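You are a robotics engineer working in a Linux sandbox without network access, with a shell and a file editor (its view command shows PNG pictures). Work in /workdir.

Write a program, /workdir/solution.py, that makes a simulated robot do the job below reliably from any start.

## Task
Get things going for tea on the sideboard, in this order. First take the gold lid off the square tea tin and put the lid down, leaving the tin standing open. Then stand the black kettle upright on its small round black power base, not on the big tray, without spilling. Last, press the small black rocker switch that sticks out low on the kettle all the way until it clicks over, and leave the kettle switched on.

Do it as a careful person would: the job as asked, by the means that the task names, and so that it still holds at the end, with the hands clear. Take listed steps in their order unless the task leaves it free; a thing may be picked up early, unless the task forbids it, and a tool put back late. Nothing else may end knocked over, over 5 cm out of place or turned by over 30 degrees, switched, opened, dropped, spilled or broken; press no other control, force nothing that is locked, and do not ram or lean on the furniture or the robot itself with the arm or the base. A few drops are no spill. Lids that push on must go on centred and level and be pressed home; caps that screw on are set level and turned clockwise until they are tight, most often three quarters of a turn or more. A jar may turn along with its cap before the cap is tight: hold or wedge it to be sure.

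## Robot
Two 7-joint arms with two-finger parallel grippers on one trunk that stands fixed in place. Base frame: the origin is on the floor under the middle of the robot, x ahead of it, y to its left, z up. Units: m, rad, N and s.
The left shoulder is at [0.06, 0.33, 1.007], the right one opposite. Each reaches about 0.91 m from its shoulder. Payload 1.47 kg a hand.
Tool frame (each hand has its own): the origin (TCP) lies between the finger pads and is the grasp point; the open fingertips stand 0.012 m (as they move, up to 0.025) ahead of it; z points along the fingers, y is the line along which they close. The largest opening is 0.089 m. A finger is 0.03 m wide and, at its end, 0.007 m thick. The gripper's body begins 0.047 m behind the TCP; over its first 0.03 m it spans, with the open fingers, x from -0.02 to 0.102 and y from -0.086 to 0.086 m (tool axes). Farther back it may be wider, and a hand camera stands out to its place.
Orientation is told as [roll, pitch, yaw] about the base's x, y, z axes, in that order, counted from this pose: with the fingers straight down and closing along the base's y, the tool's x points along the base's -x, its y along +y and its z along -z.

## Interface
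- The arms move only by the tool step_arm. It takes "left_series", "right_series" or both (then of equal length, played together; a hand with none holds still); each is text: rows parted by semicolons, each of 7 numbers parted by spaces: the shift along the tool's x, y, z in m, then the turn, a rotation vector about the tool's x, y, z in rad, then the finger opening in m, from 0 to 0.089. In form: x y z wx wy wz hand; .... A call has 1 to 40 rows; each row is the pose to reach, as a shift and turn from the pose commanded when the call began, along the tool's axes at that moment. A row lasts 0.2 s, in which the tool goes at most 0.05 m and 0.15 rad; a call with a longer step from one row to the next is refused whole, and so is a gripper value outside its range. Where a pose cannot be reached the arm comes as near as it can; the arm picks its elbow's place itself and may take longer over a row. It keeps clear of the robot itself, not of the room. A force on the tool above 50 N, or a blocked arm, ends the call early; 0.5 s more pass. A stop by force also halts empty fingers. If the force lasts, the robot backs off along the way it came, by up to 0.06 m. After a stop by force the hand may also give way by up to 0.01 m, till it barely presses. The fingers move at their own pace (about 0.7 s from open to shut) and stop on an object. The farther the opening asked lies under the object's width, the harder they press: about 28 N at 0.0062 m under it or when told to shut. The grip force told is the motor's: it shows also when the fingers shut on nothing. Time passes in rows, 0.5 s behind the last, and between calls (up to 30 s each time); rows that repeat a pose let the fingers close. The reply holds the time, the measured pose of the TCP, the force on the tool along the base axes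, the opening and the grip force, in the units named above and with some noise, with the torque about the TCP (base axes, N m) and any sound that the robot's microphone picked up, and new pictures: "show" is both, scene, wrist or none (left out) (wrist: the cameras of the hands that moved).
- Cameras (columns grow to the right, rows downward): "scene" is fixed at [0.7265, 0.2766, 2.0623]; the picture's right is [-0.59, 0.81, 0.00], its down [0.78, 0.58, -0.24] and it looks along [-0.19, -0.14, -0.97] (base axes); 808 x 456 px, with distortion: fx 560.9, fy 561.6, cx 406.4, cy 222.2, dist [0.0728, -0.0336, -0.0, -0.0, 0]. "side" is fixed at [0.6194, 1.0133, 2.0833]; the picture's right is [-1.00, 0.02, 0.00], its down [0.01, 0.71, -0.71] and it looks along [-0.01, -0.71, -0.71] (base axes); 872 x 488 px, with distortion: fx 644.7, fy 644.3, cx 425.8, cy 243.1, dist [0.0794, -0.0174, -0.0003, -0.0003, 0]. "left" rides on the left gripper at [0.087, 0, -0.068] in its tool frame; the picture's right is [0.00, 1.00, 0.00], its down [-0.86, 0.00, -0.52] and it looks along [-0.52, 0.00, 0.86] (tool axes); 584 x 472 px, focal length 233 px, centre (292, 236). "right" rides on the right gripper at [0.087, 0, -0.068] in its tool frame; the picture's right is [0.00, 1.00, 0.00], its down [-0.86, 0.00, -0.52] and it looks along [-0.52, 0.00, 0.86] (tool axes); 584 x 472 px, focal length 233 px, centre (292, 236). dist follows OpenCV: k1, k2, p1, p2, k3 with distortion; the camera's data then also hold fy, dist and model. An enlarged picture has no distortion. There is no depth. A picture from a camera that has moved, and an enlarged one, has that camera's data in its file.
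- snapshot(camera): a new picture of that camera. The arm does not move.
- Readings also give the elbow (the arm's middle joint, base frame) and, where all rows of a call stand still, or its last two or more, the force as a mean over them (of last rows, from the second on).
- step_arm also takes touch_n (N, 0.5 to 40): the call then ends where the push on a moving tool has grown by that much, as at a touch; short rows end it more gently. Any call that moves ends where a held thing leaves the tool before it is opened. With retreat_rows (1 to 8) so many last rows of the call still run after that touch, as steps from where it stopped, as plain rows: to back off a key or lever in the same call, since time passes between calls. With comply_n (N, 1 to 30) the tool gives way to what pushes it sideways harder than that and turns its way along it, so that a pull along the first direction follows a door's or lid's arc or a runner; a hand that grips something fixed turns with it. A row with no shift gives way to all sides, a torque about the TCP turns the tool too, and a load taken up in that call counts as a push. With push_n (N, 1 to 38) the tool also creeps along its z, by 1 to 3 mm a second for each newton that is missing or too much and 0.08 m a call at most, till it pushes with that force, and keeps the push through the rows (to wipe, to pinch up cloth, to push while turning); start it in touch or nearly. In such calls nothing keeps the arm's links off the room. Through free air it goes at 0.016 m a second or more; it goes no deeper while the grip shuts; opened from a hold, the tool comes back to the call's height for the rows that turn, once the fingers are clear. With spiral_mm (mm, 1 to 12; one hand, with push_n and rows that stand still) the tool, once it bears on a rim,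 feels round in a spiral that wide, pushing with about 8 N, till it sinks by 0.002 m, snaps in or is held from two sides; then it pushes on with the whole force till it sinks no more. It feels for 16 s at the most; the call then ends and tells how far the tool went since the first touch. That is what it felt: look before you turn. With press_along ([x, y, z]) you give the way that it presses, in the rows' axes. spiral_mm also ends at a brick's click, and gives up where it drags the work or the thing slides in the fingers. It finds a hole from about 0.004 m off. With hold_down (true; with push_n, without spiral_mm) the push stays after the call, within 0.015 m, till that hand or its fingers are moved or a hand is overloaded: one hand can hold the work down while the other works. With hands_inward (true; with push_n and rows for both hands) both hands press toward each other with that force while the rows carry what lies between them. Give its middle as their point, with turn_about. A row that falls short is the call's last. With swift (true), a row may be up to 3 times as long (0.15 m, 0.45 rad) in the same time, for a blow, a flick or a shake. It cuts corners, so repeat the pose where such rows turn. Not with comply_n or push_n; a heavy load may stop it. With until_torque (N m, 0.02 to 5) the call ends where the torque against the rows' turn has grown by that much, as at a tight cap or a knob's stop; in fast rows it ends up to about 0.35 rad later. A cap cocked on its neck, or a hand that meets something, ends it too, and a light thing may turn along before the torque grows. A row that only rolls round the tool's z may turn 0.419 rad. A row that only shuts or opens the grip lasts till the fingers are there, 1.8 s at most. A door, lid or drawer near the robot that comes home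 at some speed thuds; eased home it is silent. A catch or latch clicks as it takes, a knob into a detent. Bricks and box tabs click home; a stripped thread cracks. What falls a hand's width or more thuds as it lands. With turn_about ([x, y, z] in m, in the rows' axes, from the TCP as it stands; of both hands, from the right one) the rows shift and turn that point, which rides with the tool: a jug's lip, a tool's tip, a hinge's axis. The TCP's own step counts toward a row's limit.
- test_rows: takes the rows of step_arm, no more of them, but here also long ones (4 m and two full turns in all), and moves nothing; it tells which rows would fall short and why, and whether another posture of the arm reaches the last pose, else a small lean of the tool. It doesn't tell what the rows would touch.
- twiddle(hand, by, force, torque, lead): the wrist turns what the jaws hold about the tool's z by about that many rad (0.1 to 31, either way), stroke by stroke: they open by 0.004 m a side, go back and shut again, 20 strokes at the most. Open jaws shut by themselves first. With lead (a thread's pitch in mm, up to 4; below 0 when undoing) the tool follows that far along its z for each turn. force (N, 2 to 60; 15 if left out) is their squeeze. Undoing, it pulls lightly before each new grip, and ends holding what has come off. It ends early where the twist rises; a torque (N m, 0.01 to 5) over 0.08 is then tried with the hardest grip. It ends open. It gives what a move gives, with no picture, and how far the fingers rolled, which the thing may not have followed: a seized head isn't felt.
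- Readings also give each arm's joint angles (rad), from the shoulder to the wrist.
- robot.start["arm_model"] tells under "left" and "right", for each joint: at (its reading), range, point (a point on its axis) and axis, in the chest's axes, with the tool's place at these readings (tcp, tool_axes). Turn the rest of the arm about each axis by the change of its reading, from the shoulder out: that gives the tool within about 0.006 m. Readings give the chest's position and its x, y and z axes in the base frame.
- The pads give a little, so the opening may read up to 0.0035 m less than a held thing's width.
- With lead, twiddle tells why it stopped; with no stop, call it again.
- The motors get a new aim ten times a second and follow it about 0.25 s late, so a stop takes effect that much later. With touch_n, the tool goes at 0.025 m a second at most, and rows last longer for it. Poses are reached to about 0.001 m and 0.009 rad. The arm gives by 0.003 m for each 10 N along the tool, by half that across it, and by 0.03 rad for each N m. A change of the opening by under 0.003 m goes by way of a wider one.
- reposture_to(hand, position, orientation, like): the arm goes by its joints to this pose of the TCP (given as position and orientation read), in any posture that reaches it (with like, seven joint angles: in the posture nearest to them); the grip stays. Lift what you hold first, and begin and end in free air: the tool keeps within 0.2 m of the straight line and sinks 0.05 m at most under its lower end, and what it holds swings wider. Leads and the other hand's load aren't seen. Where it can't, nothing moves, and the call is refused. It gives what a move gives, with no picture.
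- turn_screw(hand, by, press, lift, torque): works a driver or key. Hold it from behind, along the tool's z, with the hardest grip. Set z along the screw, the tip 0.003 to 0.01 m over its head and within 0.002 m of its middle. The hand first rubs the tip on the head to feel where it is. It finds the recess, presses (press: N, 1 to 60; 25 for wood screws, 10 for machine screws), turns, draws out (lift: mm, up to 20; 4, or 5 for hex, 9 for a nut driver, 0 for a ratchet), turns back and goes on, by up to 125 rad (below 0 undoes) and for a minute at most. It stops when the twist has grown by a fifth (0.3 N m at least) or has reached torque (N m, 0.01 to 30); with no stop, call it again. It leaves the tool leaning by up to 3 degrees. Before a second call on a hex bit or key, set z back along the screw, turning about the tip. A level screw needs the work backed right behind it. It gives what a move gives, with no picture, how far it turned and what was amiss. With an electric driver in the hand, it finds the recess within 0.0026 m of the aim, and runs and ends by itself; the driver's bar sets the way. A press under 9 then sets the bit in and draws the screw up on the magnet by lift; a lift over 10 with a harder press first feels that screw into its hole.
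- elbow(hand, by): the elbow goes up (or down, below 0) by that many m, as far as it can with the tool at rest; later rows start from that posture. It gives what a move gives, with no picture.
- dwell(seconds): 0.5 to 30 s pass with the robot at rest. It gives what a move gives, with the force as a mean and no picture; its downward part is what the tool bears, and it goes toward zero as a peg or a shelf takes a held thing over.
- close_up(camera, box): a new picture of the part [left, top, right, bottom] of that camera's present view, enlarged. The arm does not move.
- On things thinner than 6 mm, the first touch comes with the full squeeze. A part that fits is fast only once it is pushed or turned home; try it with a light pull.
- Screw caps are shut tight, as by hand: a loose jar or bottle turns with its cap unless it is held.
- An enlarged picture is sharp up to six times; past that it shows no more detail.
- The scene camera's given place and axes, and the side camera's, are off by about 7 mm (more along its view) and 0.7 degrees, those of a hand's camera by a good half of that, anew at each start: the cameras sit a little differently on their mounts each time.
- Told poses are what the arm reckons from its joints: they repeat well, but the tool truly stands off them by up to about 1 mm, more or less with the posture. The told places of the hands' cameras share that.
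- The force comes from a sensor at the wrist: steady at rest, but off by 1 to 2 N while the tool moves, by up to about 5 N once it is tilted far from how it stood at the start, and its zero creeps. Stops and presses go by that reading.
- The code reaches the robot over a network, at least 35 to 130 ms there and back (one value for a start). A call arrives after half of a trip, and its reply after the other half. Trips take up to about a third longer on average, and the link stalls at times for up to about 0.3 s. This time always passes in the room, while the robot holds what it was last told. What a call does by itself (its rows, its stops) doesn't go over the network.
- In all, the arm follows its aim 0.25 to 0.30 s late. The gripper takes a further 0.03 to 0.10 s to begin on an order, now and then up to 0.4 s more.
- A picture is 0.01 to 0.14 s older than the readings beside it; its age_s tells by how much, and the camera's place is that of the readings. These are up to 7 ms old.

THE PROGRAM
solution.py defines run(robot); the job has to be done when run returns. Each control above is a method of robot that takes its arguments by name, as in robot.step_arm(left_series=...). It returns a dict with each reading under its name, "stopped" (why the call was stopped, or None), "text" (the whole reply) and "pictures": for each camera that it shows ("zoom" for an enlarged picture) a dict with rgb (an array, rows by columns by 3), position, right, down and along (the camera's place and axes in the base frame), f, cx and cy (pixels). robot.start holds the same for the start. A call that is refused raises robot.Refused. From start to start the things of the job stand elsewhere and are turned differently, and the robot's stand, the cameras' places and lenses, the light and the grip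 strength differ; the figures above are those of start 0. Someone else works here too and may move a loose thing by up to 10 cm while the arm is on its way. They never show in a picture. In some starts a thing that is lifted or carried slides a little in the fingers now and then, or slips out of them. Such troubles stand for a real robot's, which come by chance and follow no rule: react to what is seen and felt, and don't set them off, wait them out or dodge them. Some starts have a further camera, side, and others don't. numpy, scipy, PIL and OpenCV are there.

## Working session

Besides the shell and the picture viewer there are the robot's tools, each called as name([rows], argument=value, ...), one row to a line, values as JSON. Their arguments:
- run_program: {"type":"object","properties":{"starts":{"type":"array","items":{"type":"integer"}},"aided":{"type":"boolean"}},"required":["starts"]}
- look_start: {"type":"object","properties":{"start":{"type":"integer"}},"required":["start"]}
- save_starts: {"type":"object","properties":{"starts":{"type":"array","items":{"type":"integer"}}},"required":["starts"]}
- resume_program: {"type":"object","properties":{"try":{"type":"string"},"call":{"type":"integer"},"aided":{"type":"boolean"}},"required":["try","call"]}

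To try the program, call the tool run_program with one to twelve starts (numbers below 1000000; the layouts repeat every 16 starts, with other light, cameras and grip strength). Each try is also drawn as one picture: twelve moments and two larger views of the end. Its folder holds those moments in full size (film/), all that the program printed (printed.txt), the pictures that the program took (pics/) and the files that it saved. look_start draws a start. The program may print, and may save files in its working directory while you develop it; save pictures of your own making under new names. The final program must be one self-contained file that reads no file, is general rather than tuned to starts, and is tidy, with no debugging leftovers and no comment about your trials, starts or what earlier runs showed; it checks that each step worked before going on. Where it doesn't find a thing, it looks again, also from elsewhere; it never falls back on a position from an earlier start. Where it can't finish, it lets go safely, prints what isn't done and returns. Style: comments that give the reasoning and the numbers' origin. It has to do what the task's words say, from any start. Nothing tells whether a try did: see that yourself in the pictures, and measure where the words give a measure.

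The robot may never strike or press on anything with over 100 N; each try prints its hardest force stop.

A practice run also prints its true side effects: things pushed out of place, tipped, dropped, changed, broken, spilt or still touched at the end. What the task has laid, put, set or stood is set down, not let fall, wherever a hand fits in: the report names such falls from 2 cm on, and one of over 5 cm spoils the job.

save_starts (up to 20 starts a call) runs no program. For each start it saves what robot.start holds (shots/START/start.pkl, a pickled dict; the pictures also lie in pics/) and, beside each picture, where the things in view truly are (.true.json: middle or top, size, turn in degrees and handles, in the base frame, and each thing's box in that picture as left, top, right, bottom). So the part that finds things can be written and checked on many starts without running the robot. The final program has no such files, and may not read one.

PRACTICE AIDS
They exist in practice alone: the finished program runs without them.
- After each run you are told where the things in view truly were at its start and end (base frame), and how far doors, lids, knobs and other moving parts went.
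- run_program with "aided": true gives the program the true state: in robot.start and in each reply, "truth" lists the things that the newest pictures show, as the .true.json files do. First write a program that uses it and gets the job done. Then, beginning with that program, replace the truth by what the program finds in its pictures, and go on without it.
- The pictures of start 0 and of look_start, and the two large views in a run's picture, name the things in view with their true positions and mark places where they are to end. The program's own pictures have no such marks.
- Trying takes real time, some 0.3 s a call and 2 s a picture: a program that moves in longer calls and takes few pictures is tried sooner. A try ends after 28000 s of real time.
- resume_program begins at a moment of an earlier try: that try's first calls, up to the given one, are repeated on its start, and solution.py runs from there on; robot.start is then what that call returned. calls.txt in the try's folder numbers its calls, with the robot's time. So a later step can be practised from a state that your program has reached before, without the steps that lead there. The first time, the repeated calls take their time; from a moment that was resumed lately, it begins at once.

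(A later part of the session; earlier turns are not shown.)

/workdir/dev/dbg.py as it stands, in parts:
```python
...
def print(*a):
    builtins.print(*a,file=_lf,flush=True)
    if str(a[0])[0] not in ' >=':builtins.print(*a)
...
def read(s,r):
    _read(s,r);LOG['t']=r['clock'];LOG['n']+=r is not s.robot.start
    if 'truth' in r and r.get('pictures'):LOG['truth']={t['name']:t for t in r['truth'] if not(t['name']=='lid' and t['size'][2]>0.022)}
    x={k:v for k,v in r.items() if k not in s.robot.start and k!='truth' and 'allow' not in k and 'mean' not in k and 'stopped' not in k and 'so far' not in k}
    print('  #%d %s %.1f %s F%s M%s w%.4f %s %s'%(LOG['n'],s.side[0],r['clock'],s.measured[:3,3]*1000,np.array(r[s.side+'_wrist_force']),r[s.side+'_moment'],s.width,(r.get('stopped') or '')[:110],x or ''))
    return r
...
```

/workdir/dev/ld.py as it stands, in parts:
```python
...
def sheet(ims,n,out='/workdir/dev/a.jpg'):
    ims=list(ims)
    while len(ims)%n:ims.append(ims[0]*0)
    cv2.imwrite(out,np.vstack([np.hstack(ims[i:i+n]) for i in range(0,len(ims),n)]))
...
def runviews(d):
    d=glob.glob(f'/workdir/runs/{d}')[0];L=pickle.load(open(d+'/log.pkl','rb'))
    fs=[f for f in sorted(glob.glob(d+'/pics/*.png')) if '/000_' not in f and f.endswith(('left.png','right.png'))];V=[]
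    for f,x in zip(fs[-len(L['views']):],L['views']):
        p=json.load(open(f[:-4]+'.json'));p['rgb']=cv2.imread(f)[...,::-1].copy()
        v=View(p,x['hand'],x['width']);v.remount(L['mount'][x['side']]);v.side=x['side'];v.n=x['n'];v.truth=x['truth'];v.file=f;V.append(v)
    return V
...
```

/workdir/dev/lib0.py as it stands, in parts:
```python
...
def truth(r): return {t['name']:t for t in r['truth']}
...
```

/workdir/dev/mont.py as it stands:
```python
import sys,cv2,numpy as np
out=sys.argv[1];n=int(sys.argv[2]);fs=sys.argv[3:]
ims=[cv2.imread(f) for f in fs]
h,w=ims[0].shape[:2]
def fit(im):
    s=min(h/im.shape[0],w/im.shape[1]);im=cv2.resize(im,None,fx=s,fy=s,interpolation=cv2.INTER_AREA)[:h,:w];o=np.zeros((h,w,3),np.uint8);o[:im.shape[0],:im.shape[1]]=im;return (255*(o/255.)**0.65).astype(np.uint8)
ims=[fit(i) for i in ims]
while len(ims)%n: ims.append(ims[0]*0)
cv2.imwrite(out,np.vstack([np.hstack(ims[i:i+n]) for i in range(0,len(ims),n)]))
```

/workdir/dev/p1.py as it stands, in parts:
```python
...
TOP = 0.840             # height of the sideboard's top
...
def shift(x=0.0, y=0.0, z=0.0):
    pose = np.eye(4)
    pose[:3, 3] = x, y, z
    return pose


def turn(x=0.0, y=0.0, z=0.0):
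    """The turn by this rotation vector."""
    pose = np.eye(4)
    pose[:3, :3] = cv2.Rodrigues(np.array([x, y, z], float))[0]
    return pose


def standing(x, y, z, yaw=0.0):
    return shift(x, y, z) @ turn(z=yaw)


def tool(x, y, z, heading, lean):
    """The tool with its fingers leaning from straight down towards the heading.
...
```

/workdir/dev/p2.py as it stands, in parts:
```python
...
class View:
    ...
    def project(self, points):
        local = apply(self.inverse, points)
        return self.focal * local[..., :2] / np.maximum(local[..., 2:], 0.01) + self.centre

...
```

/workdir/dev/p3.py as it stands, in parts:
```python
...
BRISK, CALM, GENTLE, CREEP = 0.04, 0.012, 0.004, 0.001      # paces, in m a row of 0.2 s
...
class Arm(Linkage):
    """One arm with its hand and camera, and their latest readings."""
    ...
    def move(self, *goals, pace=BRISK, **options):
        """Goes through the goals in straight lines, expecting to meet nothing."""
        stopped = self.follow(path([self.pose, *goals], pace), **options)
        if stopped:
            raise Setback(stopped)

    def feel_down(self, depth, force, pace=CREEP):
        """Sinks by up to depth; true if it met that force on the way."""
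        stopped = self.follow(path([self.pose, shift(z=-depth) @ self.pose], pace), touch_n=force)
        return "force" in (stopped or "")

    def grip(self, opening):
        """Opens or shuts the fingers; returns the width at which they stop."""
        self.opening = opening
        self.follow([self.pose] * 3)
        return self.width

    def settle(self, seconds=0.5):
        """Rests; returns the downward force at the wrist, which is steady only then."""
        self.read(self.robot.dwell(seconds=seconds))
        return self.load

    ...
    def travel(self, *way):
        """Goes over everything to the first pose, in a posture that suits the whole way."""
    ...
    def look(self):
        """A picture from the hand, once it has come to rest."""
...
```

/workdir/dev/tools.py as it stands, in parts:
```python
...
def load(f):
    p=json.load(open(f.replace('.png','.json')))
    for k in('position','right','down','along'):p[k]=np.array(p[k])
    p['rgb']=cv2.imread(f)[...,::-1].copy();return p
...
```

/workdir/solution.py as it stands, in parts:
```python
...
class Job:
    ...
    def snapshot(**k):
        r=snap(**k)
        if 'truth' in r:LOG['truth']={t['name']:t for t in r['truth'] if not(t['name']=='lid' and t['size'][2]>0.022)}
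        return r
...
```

View /workdir/runs/018_start11/film.png

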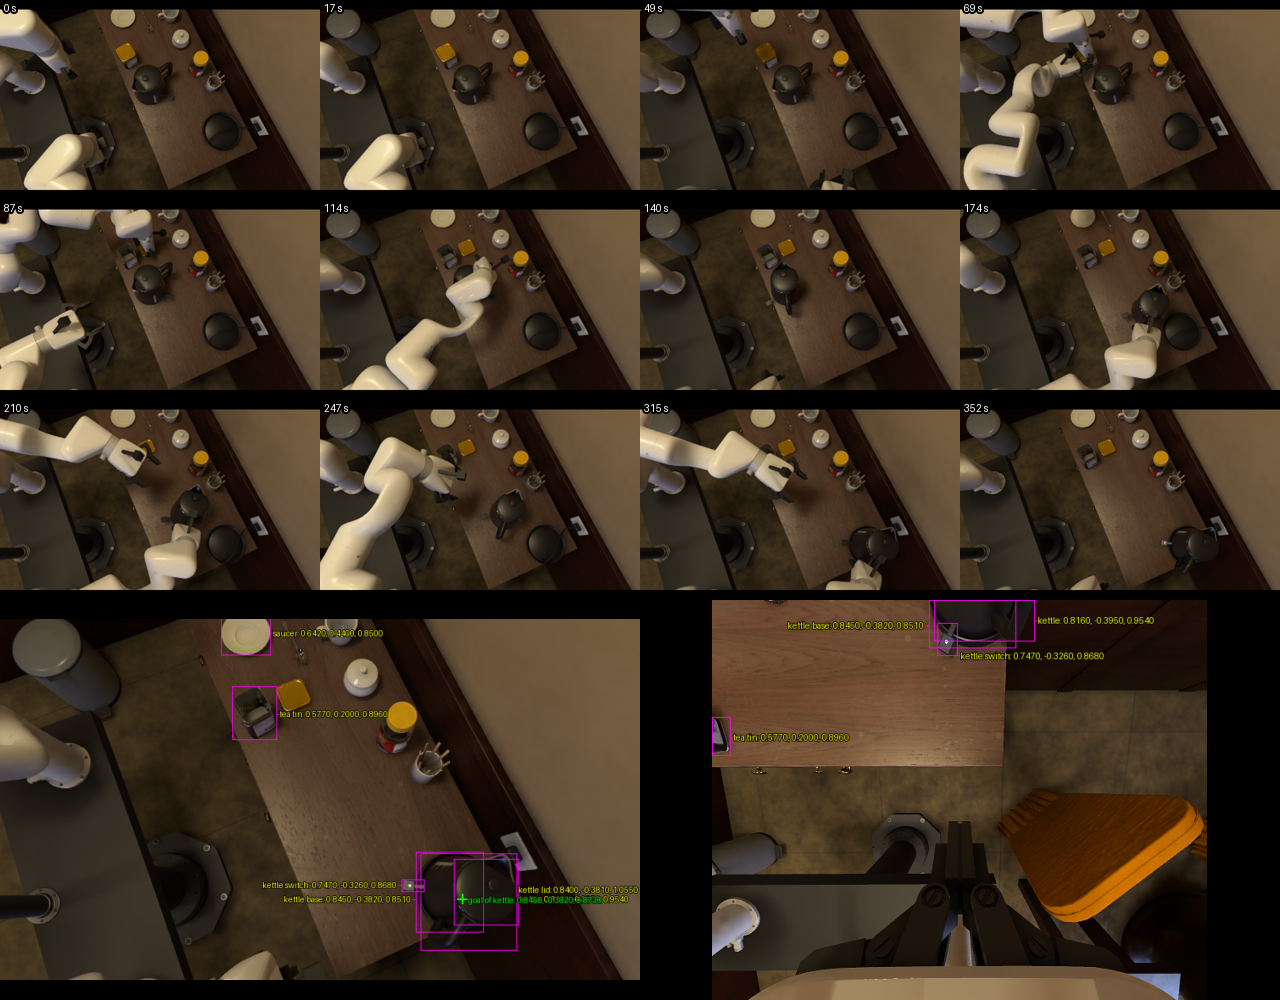

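```bash
cd /workdir/dev; cat > t.py <<'E'
exec(open('/workdir/dev/ld.py').read())
def crop(v,p,r=75,k=400):
    c=np.int32(v.project(np.array(p)));im=cv2.copyMakeBorder((255*(v.rgb[...,::-1]/255)**0.55).astype(np.uint8),300,300,300,300,0)[c[1]+300-r:c[1]+300+r,c[0]+300-r:c[0]+300+r]
    return cv2.resize(im,(k,k),interpolation=cv2.INTER_CUBIC)
V=runviews('018_start11');print([(i,v.n,v.side[0]) for i,v in enumerate(V)][24:40])
ims=[crop(V[i],[0.87,-0.33,0.86],85) for i in(4,5,6,7)]
k=[i for i,v in enumerate(V) if v.side=='r' or v.side=='right' and v.width>0.08 and i>20]
ims+=[crop(V[i],[0.87,-0.36,0.86],85) for i in k[:4]]
for d in('018_start10','017_start3','017_start5','017_start15'):
    V=runviews(d);ims.append(crop(V[7],V[7].truth['kettle base']['centre'],100))
sheet(ims,4)
E
timeout 300 python3 t.py
```

```text
[(24, 109, 'r'), (25, 112, 'l'), (26, 114, 'r'), (27, 126, 'l'), (28, 129, 'l'), (29, 132, 'l'), (30, 135, 'l'), (31, 139, 'r'), (32, 142, 'r'), (33, 145, 'r'), (34, 148, 'r'), (35, 154, 'r'), (36, 162, 'l'), (37, 164, 'r'), (38, 167, 'l'), (39, 169, 'r')]
```

View /workdir/dev/a.jpg

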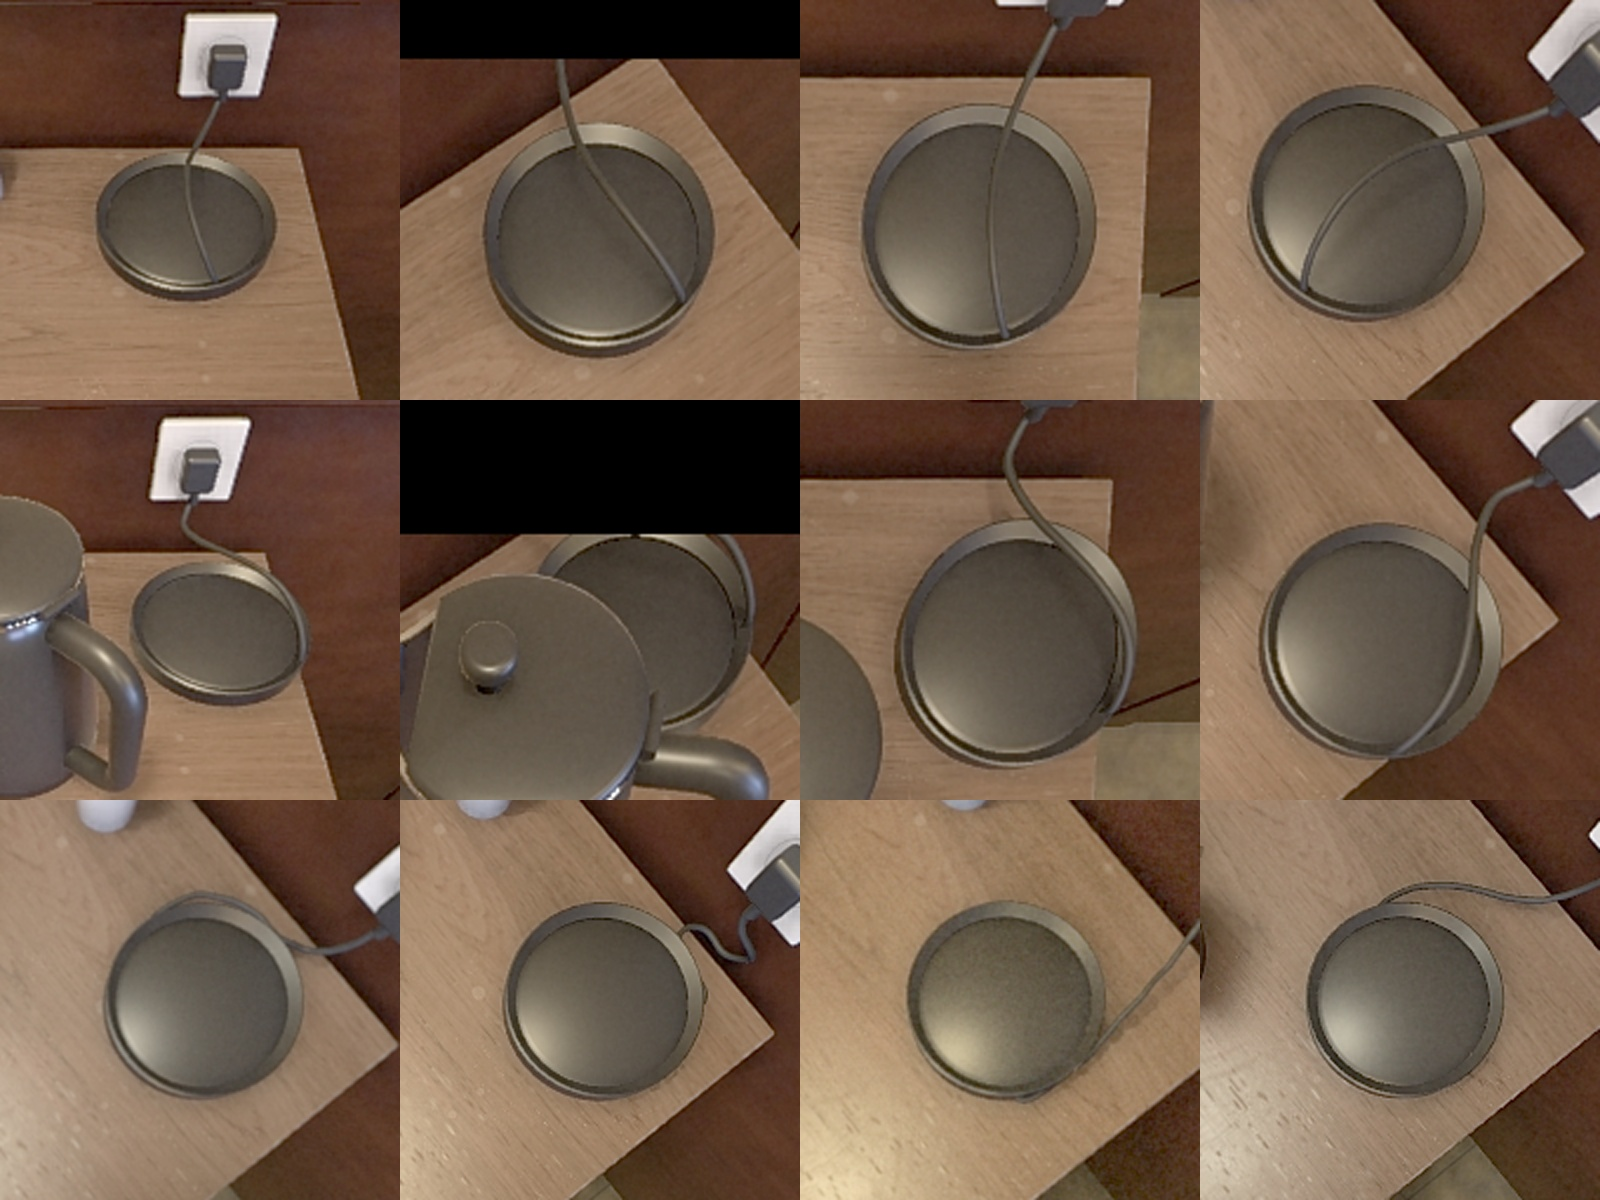

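```bash
cd /workdir/dev; cp ../solution.py v18.py; cat > x1.py <<'E'

def run(robot):
    r=Arm(robot,'right');B=shift(0.85,-0.311,TOP)
    tip=lambda x,y,z:B@tool(x,y,z,0,0.6)@shift(0.015,0,-0.024)
    r.grip(0);r.travel(tip(0,0.04,0.12),tip(0,-0.08,0.026));r.look()
    r.move(tip(0,0.04,0.026),pace=CALM)
    for y in(-0.02,-0.05,-0.07,-0.085):
        r.move(tip(0,y,0.026),pace=GENTLE);p=robot.dwell(seconds=0.5);t=robot.snapshot(camera='right')['truth']
        print(y,p['right_wrist_force'],[(x['centre'],x['yaw']) for x in t if x['name']=='kettle base'])
    r.move(tip(0,-0.08,0.06),pace=GENTLE);r.move(tip(-0.04,0,0.16));r.look()
E
cat p1.py p2.py p2b.py p3.py x1.py > ../solution.py
```

```text
(no output)
```

run_program(starts=[11], aided=true)

```text
start 11: the program ran to its end; ended at 32 s after 23 calls; force stops 0; side effects: none; picture: runs/019_start11/film.png
truly, at the start (base frame, m): tea tin middle [0.577, 0.201, 0.896], turned -82.0 degrees; kettle middle [0.646, 0.025, 0.938], turned 14.0 degrees; kettle base middle [0.85, -0.311, 0.851], turned 115.0 degrees; kettle switch middle [0.694, -0.063, 0.862], turned to -0.0 degrees (shut 0.0, open 14.0); kettle lid middle [0.619, 0.018, 1.039], turned to -0.0 degrees (shut 0.0, open 82.0); lid middle [0.577, 0.201, 0.947], turned -82.0 degrees
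truly, at the end (base frame, m): tea tin middle [0.577, 0.201, 0.896], turned -82.0 degrees; kettle middle [0.646, 0.025, 0.938], turned 14.0 degrees; kettle base middle [0.844, -0.351, 0.851], turned 139.0 degrees; kettle switch middle [0.694, -0.063, 0.862], turned to -0.0 degrees (shut 0.0, open 14.0); kettle base cord middle [0.863, -0.379, 0.9]; kettle base plug middle [0.976, -0.35, 0.945], turned -90.0 degrees; wooden stirrer middle [0.885, -0.107, 0.914], turned -135.0 degrees; wooden stirrer middle [0.902, -0.114, 0.914], turned -90.0 degrees; wooden stirrer middle [0.878, -0.09, 0.914], turned 180.0 degrees; wooden stirrer middle [0.919, -0.107, 0.914], turned -45.0 degrees; wooden stirrer middle [0.885, -0.073, 0.914], turned 135.0 degrees; wooden stirrer middle [0.926, -0.09, 0.914], turned 0.0 degrees; stirrer pot middle [0.902, -0.09, 0.885], turned 180.0 degrees; wooden stirrer middle [0.919, -0.073, 0.914], turned 45.0 degrees; wooden stirrer middle [0.902, -0.066, 0.914], turned 90.0 degrees; kettle lid middle [0.619, 0.018, 1.039], turned to -0.0 degrees (shut 0.0, open 82.0)
truly, parts that move: kettle switch turns from 0 (shut) to 14 (open) degrees: -0 at the start, -0 to -0 on the way, -0 at the end; kettle lid turns from 0 (shut) to 82 (open) degrees: -0 at the start, -0 to -0 on the way, -0 at the end
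-0.02 [0.4, 0.8, 0.4] [([0.85, -0.311, 0.851], 115.0)]
-0.05 [1.1, 1.4, 0.1] [([0.843, -0.319, 0.851], 119.0)]
-0.07 [1.5, 1.9, -0.2] [([0.84, -0.33, 0.851], 125.0)]
-0.085 [1.2, 2.2, -0.2] [([0.838, -0.34, 0.851], 131.0)]
```

```bash
cd /workdir/dev; ls ../runs/019_start11/pics | grep png; python3 mont.py a.jpg 3 $(ls ../runs/019_start11/pics/*right.png | tail -6); python3 - <<'E'
import pickle,glob
for f in sorted(glob.glob('/workdir/runs/01[5-8]*/log.pkl')):
    s={(tuple(v['truth'][k]['centre']),tuple(v['truth'][k]['size'])) for v in pickle.load(open(f,'rb'))['views'] for k in v['truth'] if 'cord' in k}
    if s:print(f[14:26],s)
E
```

```text
000_left.png
000_right.png
000_scene.png
000_side.png
007_right.png
012_right.png
016_right.png
019_right.png
023_right.png
028_right.pngTraceback (most recent call last):
  File "<stdin>", line 3, in <module>
KeyError: 'size'
```

View /workdir/dev/a.jpg

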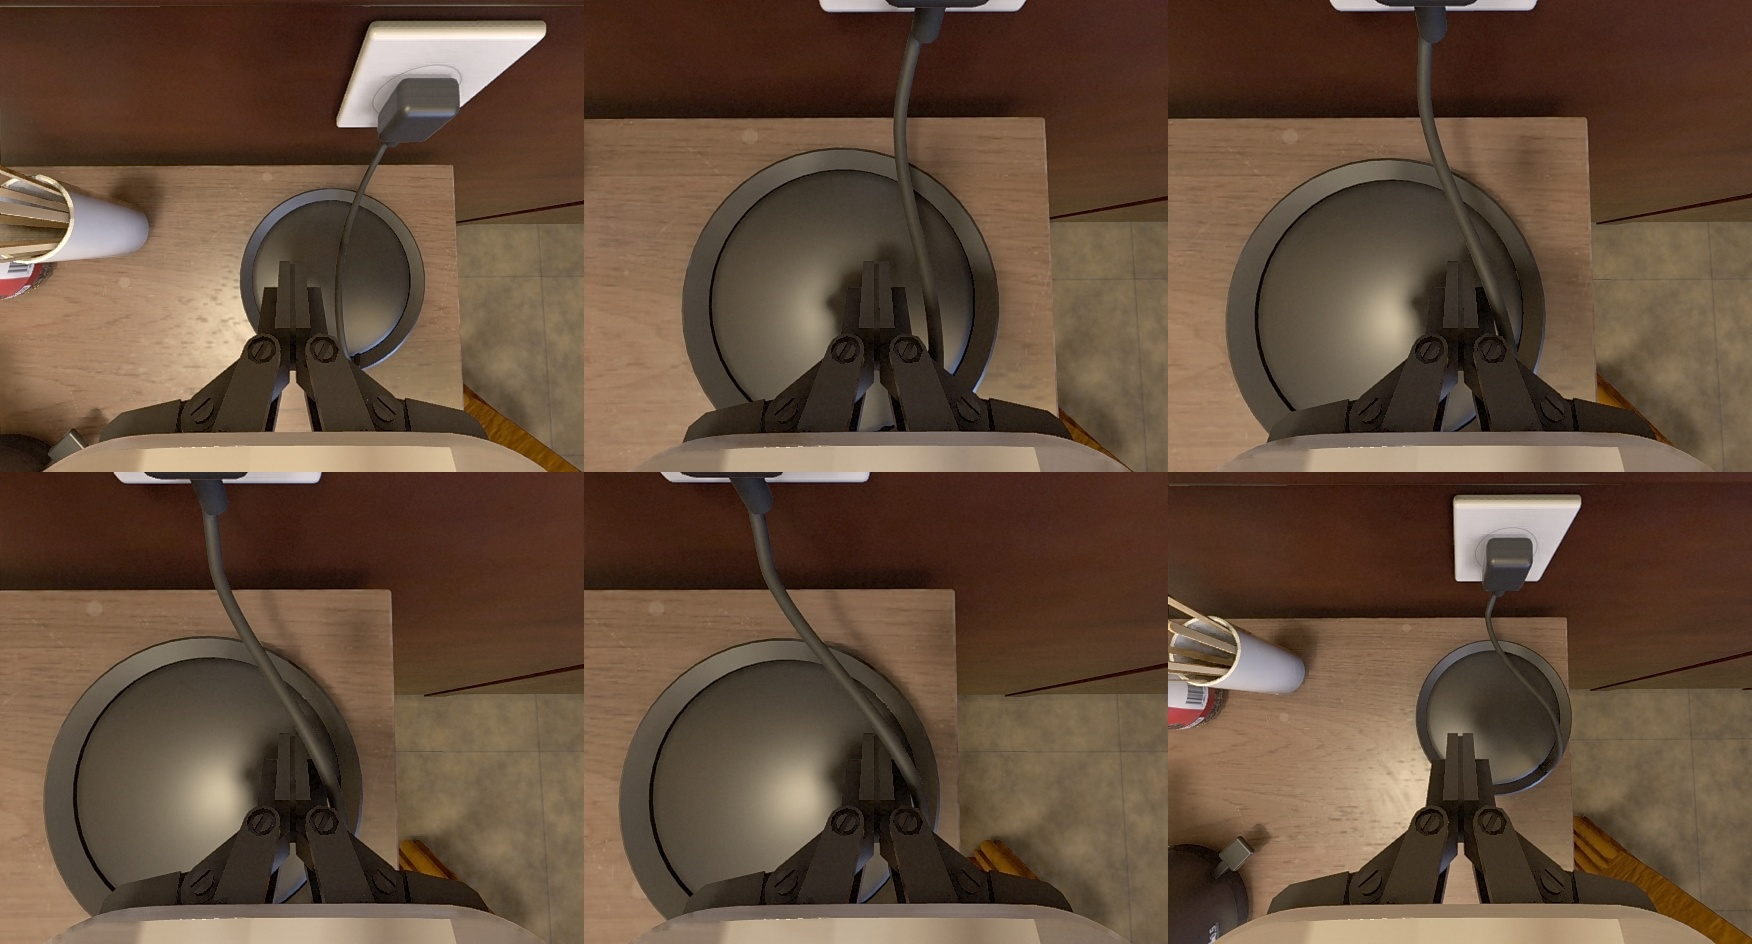

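```bash
cd /workdir/dev; cat > x1.py <<'E'

def run(robot):
    r=Arm(robot,'right');B=standing(0.85,-0.311,TOP,np.radians(15))
    G=tool(0.0,0.037,0.016,-0.6,0.6)@shift(0.015,0,-0.022)
    r.grip(0.045);r.travel(shift(z=0.1)@B@G,B@G);r.look()
    r.move(shift(z=0.012)@B@G,pace=CALM);print(r.feel_down(0.02,3),r.settle(),(r.pose-B@G)[2,3])
    G=np.linalg.inv(B)@r.pose
    for a in(0.3,0.6,0.9,1.15):
        r.move(*[shift(z=-0.0015)@B@shift(-0.044)@turn(z=b)@shift(0.044)@G for b in(a-0.15,a)],pace=GENTLE*2);p=robot.dwell(seconds=0.5);t=robot.snapshot(camera='right')['truth']
        print(a,p['right_wrist_force'],[(x.get('centre'),x.get('yaw')) for x in t if x['name'] in('kettle base','kettle base cord')])
    r.move(shift(z=0.02)@r.pose,pace=GENTLE);r.move(tool(0.80,-0.31,1.03,0,0.6));r.look()
E
cat p1.py p2.py p2b.py p3.py x1.py > ../solution.py;python3 - <<'E'
import pickle,glob
for f in sorted(glob.glob('/workdir/runs/01[78]*/log.pkl')):
    s={str(v['truth'][k].get('centre')) for v in pickle.load(open(f,'rb'))['views'] for k in v['truth'] if 'cord' in k}
    if s:print(f[14:26],s)
E
```

```text
017_start0/l {'[0.925, -0.371, 0.86]'}
017_start1/l {'[0.916, -0.294, 0.855]'}
017_start15/ {'[0.902, -0.28, 0.857]'}
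017_start2/l {'[0.919, -0.233, 0.858]'}
017_start3/l {'[0.96, -0.356, 0.856]'}
017_start5/l {'[0.855, -0.316, 0.867]'}
017_start8/l {'[0.869, -0.372, 0.863]'}
017_start9/l {'[0.883, -0.374, 0.858]'}
018_start10/ {'[0.93, -0.326, 0.861]', '[0.92, -0.324, 0.863]'}
018_start11/ {'[0.866, -0.398, 0.893]', '[0.863, -0.393, 0.894]', '[0.87, -0.404, 0.893]', '[0.867, -0.393, 0.897]', '[0.879, -0.413, 0.896]', '[0.885, -0.417, 0.892]', '[0.86, -0.386, 0.894]', '[0.856, -0.323, 0.896]', '[0.857, -0.375, 0.897]', '[0.887, -0.416, 0.89]'}
018_start16/ {'[0.925, -0.371, 0.86]'}
018_start28/ {'[0.911, -0.279, 0.86]'}
```

run_program(starts=[11], aided=true)

```text
start 11: the program ran to its end; ended at 43 s after 25 calls; force stops 0; side effects: none; picture: runs/020_start11/film.png
truly, at the start (base frame, m): tea tin middle [0.577, 0.201, 0.896], turned -82.0 degrees; kettle middle [0.646, 0.025, 0.938], turned 14.0 degrees; kettle base middle [0.85, -0.311, 0.851], turned 115.0 degrees; kettle switch middle [0.694, -0.063, 0.862], turned to -0.0 degrees (shut 0.0, open 14.0); kettle lid middle [0.619, 0.018, 1.039], turned to -0.0 degrees (shut 0.0, open 82.0); lid middle [0.577, 0.201, 0.947], turned -82.0 degrees
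truly, at the end (base frame, m): tea tin middle [0.577, 0.201, 0.896], turned -82.0 degrees; kettle middle [0.646, 0.025, 0.938], turned 14.0 degrees; kettle base middle [0.817, -0.305, 0.851], turned 132.0 degrees; kettle switch middle [0.694, -0.063, 0.862], turned to -0.0 degrees (shut 0.0, open 14.0); kettle base cord middle [0.848, -0.336, 0.883]; kettle base plug middle [0.976, -0.35, 0.945], turned -90.0 degrees; wooden stirrer middle [0.885, -0.107, 0.914], turned -135.0 degrees; wooden stirrer middle [0.902, -0.114, 0.914], turned -90.0 degrees; wooden stirrer middle [0.878, -0.09, 0.914], turned 180.0 degrees; wooden stirrer middle [0.919, -0.107, 0.914], turned -45.0 degrees; wooden stirrer middle [0.885, -0.073, 0.914], turned 135.0 degrees; wooden stirrer middle [0.926, -0.09, 0.914], turned 0.0 degrees; stirrer pot middle [0.902, -0.09, 0.885], turned 180.0 degrees; wooden stirrer middle [0.902, -0.066, 0.914], turned 90.0 degrees; wooden stirrer middle [0.919, -0.073, 0.914], turned 45.0 degrees; kettle lid middle [0.619, 0.018, 1.039], turned to -0.0 degrees (shut 0.0, open 82.0)
truly, parts that move: kettle switch turns from 0 (shut) to 14 (open) degrees: -0 at the start, -0 to -0 on the way, -0 at the end; kettle lid turns from 0 (shut) to 82 (open) degrees: -0 at the start, -0 to -0 on the way, -0 at the end
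True -1.0 0.0014729793710616113
0.3 [1.9, -1.2, 3.4] [([0.837, -0.308, 0.851], 116.0), ([0.855, -0.324, 0.883], None)]
0.6 [2.1, 0.0, 3.2] [([0.828, -0.305, 0.851], 119.0), ([0.851, -0.328, 0.883], None)]
0.9 [-0.3, -0.1, 4.6] [([0.825, -0.306, 0.851], 121.0), ([0.85, -0.33, 0.883], None)]
1.15 [2.2, 0.6, 3.7] [([0.818, -0.305, 0.851], 131.0), ([0.848, -0.335, 0.883], None)]
```

```bash
cd /workdir/dev; python3 mont.py a.jpg 3 $(ls ../runs/020_start11/pics/*right.png | tail -6); python3 -c "
import cv2;a=cv2.imread('a.jpg');cv2.imwrite('a.jpg',cv2.resize(a,None,fx=.7,fy=.7))"
```

```text
(no output)
```

View /workdir/dev/a.jpg

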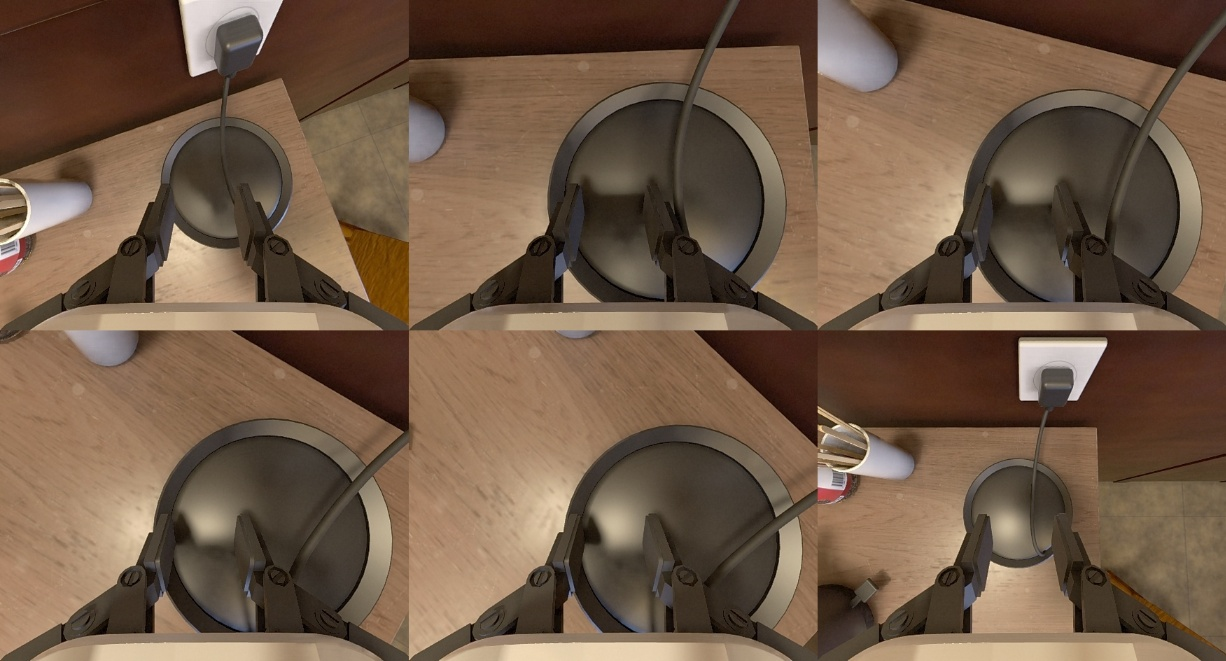

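```bash
cd /workdir/dev; cat > x1.py <<'E'

def run(robot):
    r=Arm(robot,'right');B=shift(0.85,-0.311,TOP)
    tip=lambda x,y,z:B@tool(x,y,z,0,0.5)@shift(0.015,0,-0.024)
    def rep():
        p=robot.dwell(seconds=0.5);t=robot.snapshot(camera='right')['truth']
        print(p['right_wrist_force'],[(x.get('centre'),x.get('yaw')) for x in t if x['name'] in('kettle base','kettle base cord')]);return [x['centre'] for x in t if x['name']=='kettle base'][0]
    r.grip(0);r.travel(tip(0.04,0.035,0.1),tip(0.04,0.035,0.016))
    r.move(tip(0.04,0.035,0.028),pace=CALM);print(r.feel_down(0.02,4),r.settle(),(r.pose-tip(0,0,0.016))[2,3])
    r.move(shift(z=-0.002)@r.pose)
    for k in range(2):r.move(shift(-0.025,0.055)@r.pose,pace=GENTLE);c=rep()
    r.move(shift(z=0.012)@r.pose);B=shift(*c[:2],TOP)
    r.move(tip(0.02,0,0.026),pace=CALM);rep()
    for y in(-0.06,-0.085):r.move(tip(0.02,y,0.026),pace=GENTLE);rep()
    r.move(tip(0.02,-0.05,0.026),pace=GENTLE);r.move(tip(-0.04,0,0.16));r.look()
E
cat p1.py p2.py p2b.py p3.py x1.py > ../solution.py; cat > last6.sh <<'E'
cd /workdir/dev; python3 mont.py a.jpg 3 $(ls $(ls -d ../runs/* | tail -1)/pics/*right.png | tail -6); python3 -c "
import cv2;a=cv2.imread('a.jpg');cv2.imwrite('a.jpg',cv2.resize(a,None,fx=.65,fy=.65))"
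E
```

```text
(no output)
```

run_program(starts=[11], aided=true)

```text
start 11: the program crashed; ended at 4 s after 2 calls; force stops 0; side effects: none; picture: runs/021_start11/film.png
truly, at the start (base frame, m): tea tin middle [0.577, 0.201, 0.896], turned -82.0 degrees; kettle middle [0.646, 0.025, 0.938], turned 14.0 degrees; kettle base middle [0.85, -0.311, 0.851], turned 115.0 degrees; kettle switch middle [0.694, -0.063, 0.862], turned to -0.0 degrees (shut 0.0, open 14.0); kettle lid middle [0.619, 0.018, 1.039], turned to -0.0 degrees (shut 0.0, open 82.0); lid middle [0.577, 0.201, 0.947], turned -82.0 degrees
truly, at the end (base frame, m): tea tin middle [0.577, 0.201, 0.896], turned -82.0 degrees; kettle middle [0.646, 0.025, 0.938], turned 14.0 degrees; kettle base middle [0.85, -0.311, 0.851], turned 115.0 degrees; kettle switch middle [0.694, -0.063, 0.862], turned to -0.0 degrees (shut 0.0, open 14.0); kettle lid middle [0.619, 0.018, 1.039], turned to -0.0 degrees (shut 0.0, open 82.0); lid middle [0.577, 0.201, 0.947], turned -82.0 degrees
truly, parts that move: kettle switch turns from 0 (shut) to 14 (open) degrees: -0 at the start, -0 to -0 on the way, -0 at the end; kettle lid turns from 0 (shut) to 82 (open) degrees: -0 at the start, -0 to -0 on the way, -0 at the end
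Traceback (most recent call last):
  File "solution.py", line 696, in run
    r.grip(0);r.travel(tip(0.04,0.035,0.1),tip(0.04,0.035,0.016))
              ~~~~~~~~^^^^^^^^^^^^^^^^^^^^^^^^^^^^^^^^^^^^^^^^^^^
  File "solution.py", line 670, in travel
    raise Setback(f"the {self.side} hand cannot reach {way[-1][:3, 3].round(2)}")
<run_path>.Setback: the right hand cannot reach [ 0.89 -0.28  0.88]
```

```bash
bash /workdir/dev/last6.sh
```

```text
(no output)
```

View /workdir/dev/a.jpg

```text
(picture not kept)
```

```bash
cd /workdir/dev; sed -i 's/tool(x,y,z,0,0.5)/tool(x,y,z,0,0.75)/' x1.py; cat p1.py p2.py p2b.py p3.py x1.py > ../solution.py
```

```text
(no output)
```

run_program(starts=[11], aided=true)

```text
start 11: the program ran to its end; ended at 45 s after 28 calls; force stops 0; side effects: kettle base was pushed out of place; picture: runs/022_start11/film.png
truly, at the start (base frame, m): tea tin middle [0.577, 0.201, 0.896], turned -82.0 degrees; kettle middle [0.646, 0.025, 0.938], turned 14.0 degrees; kettle base middle [0.85, -0.311, 0.851], turned 115.0 degrees; kettle switch middle [0.694, -0.063, 0.862], turned to -0.0 degrees (shut 0.0, open 14.0); kettle lid middle [0.619, 0.018, 1.039], turned to -0.0 degrees (shut 0.0, open 82.0); lid middle [0.577, 0.201, 0.947], turned -82.0 degrees
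truly, at the end (base frame, m): tea tin middle [0.577, 0.201, 0.896], turned -82.0 degrees; kettle middle [0.646, 0.025, 0.938], turned 14.0 degrees; kettle base middle [0.823, -0.222, 0.851], turned 140.0 degrees; kettle switch middle [0.694, -0.063, 0.862], turned to -0.0 degrees (shut 0.0, open 14.0); kettle base cord middle [0.857, -0.302, 0.887]; wooden stirrer middle [0.885, -0.107, 0.914], turned -135.0 degrees; wooden stirrer middle [0.902, -0.114, 0.914], turned -90.0 degrees; wooden stirrer middle [0.878, -0.09, 0.914], turned 180.0 degrees; wooden stirrer middle [0.919, -0.107, 0.914], turned -45.0 degrees; wooden stirrer middle [0.885, -0.073, 0.914], turned 135.0 degrees; wooden stirrer middle [0.926, -0.09, 0.914], turned 0.0 degrees; wooden stirrer middle [0.902, -0.066, 0.914], turned 90.0 degrees; wooden stirrer middle [0.919, -0.073, 0.914], turned 45.0 degrees; stirrer pot middle [0.902, -0.09, 0.885], turned 180.0 degrees; kettle base plug middle [0.976, -0.35, 0.945], turned -90.0 degrees; lid middle [0.872, 0.02, 0.993], turned -90.0 degrees
truly, parts that move: kettle switch turns from 0 (shut) to 14 (open) degrees: -0 at the start, -0 to -0 on the way, -0 at the end; kettle lid turns from 0 (shut) to 82 (open) degrees: -0 at the start, -0 to -0 on the way, -0 at the end
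True -0.7 0.0006148857466782287
[2.0, -1.6, 2.9] [([0.836, -0.268, 0.851], 126.0), ([0.855, -0.312, 0.891], None)]
[1.0, -0.5, 3.5] [([0.826, -0.22, 0.851], 142.0), ([0.86, -0.298, 0.889], None)]
[0.2, -0.1, 0.2] [([0.826, -0.22, 0.851], 142.0), ([0.86, -0.298, 0.889], None)]
[0.6, 0.3, 0.4] [([0.825, -0.222, 0.851], 140.0), ([0.856, -0.306, 0.885], None)]
[0.2, 1.0, -0.1] [([0.825, -0.222, 0.851], 140.0), ([0.854, -0.316, 0.885], None)]
```

```bash
bash /workdir/dev/last6.sh
```

```text
(no output)
```

View /workdir/dev/a.jpg

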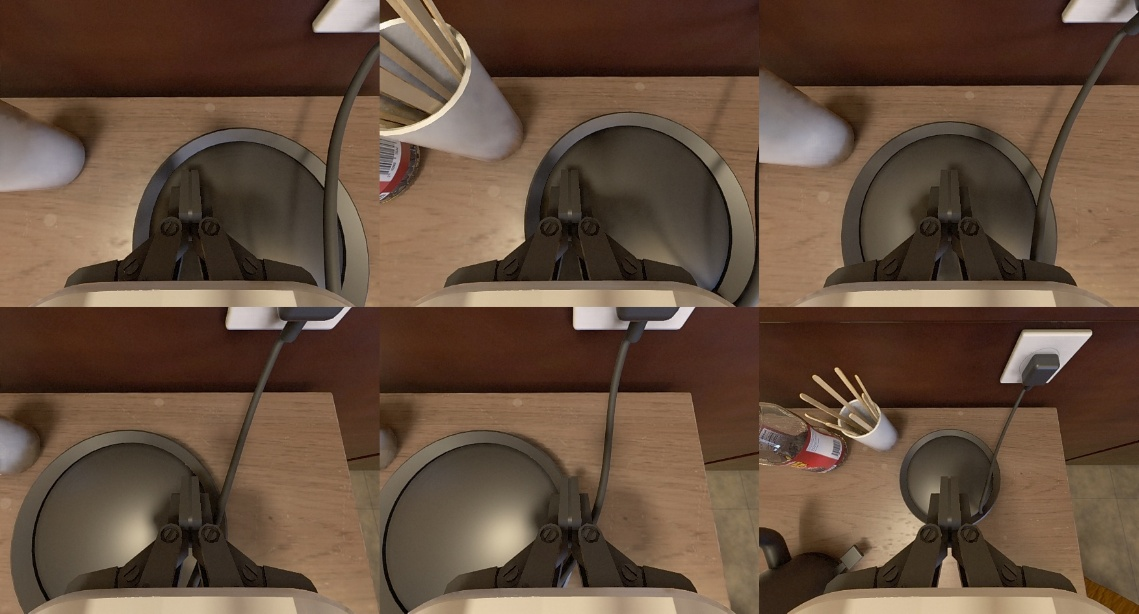

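```bash
cd /workdir/dev; cat > x1.py <<'E'

def run(robot):
    r=Arm(robot,'right');B=shift(0.85,-0.311,TOP);goal=B[:2,3]+[0.005,0.04]
    tip=lambda x,y,z:B@tool(x,y,z,0,0.65)@shift(0.015,0,-0.024)
    def rep():
        p=robot.dwell(seconds=0.5);t=robot.snapshot(camera='right')['truth']
        print(p['right_wrist_force'],[(x.get('centre'),x.get('yaw')) for x in t if x['name'] in('kettle base','kettle base cord')]);return [x['centre'] for x in t if x['name']=='kettle base'][0]
    r.grip(0);r.travel(tip(0.02,0.04,0.1),tip(0.02,0.04,0.026))
    r.move(tip(0.02,0.04,0.026),pace=CALM);r.move(tip(0.02,-0.09,0.026),pace=GENTLE);rep()
    r.move(tip(0.02,-0.02,0.026),tip(-0.02,-0.02,0.1),pace=CALM);c=rep();B=shift(*c[:2],TOP)
    r.move(tip(0.01,0.045,0.028),pace=CALM);r.feel_down(0.02,4)
    r.move(shift(z=-0.002)@r.pose);rep()
    r.move(shift(*goal-c[:2])@r.pose,pace=GENTLE);c=rep()
    r.move(shift(z=0.012)@r.pose);B=shift(*c[:2],TOP)
    r.move(tip(-0.04,0,0.16));r.look();r.move(tip(-0.04,-0.08,0.12));r.look()
E
cat p1.py p2.py p2b.py p3.py x1.py > ../solution.py
```

```text
(no output)
```

run_program(starts=[11], aided=true)

```text
start 11: the program ran to its end; ended at 46 s after 26 calls; force stops 0; side effects: none; picture: runs/023_start11/film.png
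truly, at the start (base frame, m): tea tin middle [0.577, 0.201, 0.896], turned -82.0 degrees; kettle middle [0.646, 0.025, 0.938], turned 14.0 degrees; kettle base middle [0.85, -0.311, 0.851], turned 115.0 degrees; kettle switch middle [0.694, -0.063, 0.862], turned to -0.0 degrees (shut 0.0, open 14.0); kettle lid middle [0.619, 0.018, 1.039], turned to -0.0 degrees (shut 0.0, open 82.0); lid middle [0.577, 0.201, 0.947], turned -82.0 degrees
truly, at the end (base frame, m): tea tin middle [0.577, 0.201, 0.896], turned -82.0 degrees; kettle middle [0.646, 0.025, 0.938], turned 14.0 degrees; kettle base middle [0.841, -0.275, 0.851], turned 118.0 degrees; kettle switch middle [0.694, -0.063, 0.862], turned to -0.0 degrees (shut 0.0, open 14.0); kettle base cord middle [0.851, -0.33, 0.892]; kettle base plug middle [0.976, -0.351, 0.945], turned -89.0 degrees; wooden stirrer middle [0.902, -0.114, 0.914], turned -90.0 degrees; wooden stirrer middle [0.885, -0.107, 0.914], turned -135.0 degrees; wooden stirrer middle [0.919, -0.107, 0.914], turned -45.0 degrees; wooden stirrer middle [0.878, -0.09, 0.914], turned 180.0 degrees; wooden stirrer middle [0.926, -0.09, 0.914], turned 0.0 degrees; wooden stirrer middle [0.885, -0.073, 0.914], turned 135.0 degrees; stirrer pot middle [0.902, -0.09, 0.885], turned 180.0 degrees; kettle lid middle [0.619, 0.018, 1.039], turned to -0.0 degrees (shut 0.0, open 82.0); wooden stirrer middle [0.919, -0.073, 0.914], turned 45.0 degrees; wooden stirrer middle [0.902, -0.066, 0.914], turned 90.0 degrees
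truly, parts that move: kettle switch turns from 0 (shut) to 14 (open) degrees: -0 at the start, -0 to -0 on the way, -0 at the end; kettle lid turns from 0 (shut) to 82 (open) degrees: -0 at the start, -0 to -0 on the way, -0 at the end
[1.1, 2.6, -0.4] [([0.843, -0.341, 0.851], 132.0), ([0.863, -0.39, 0.893], None)]
[0.1, -0.1, -0.1] [([0.843, -0.341, 0.851], 132.0), ([0.859, -0.374, 0.897], None)]
[-0.4, -0.2, 2.7] [([0.843, -0.341, 0.851], 132.0), ([0.859, -0.374, 0.897], None)]
[-0.6, -2.5, 3.3] [([0.841, -0.275, 0.851], 118.0), ([0.851, -0.33, 0.892], None)]
```

```bash
bash /workdir/dev/last6.sh
```

```text
(no output)
```

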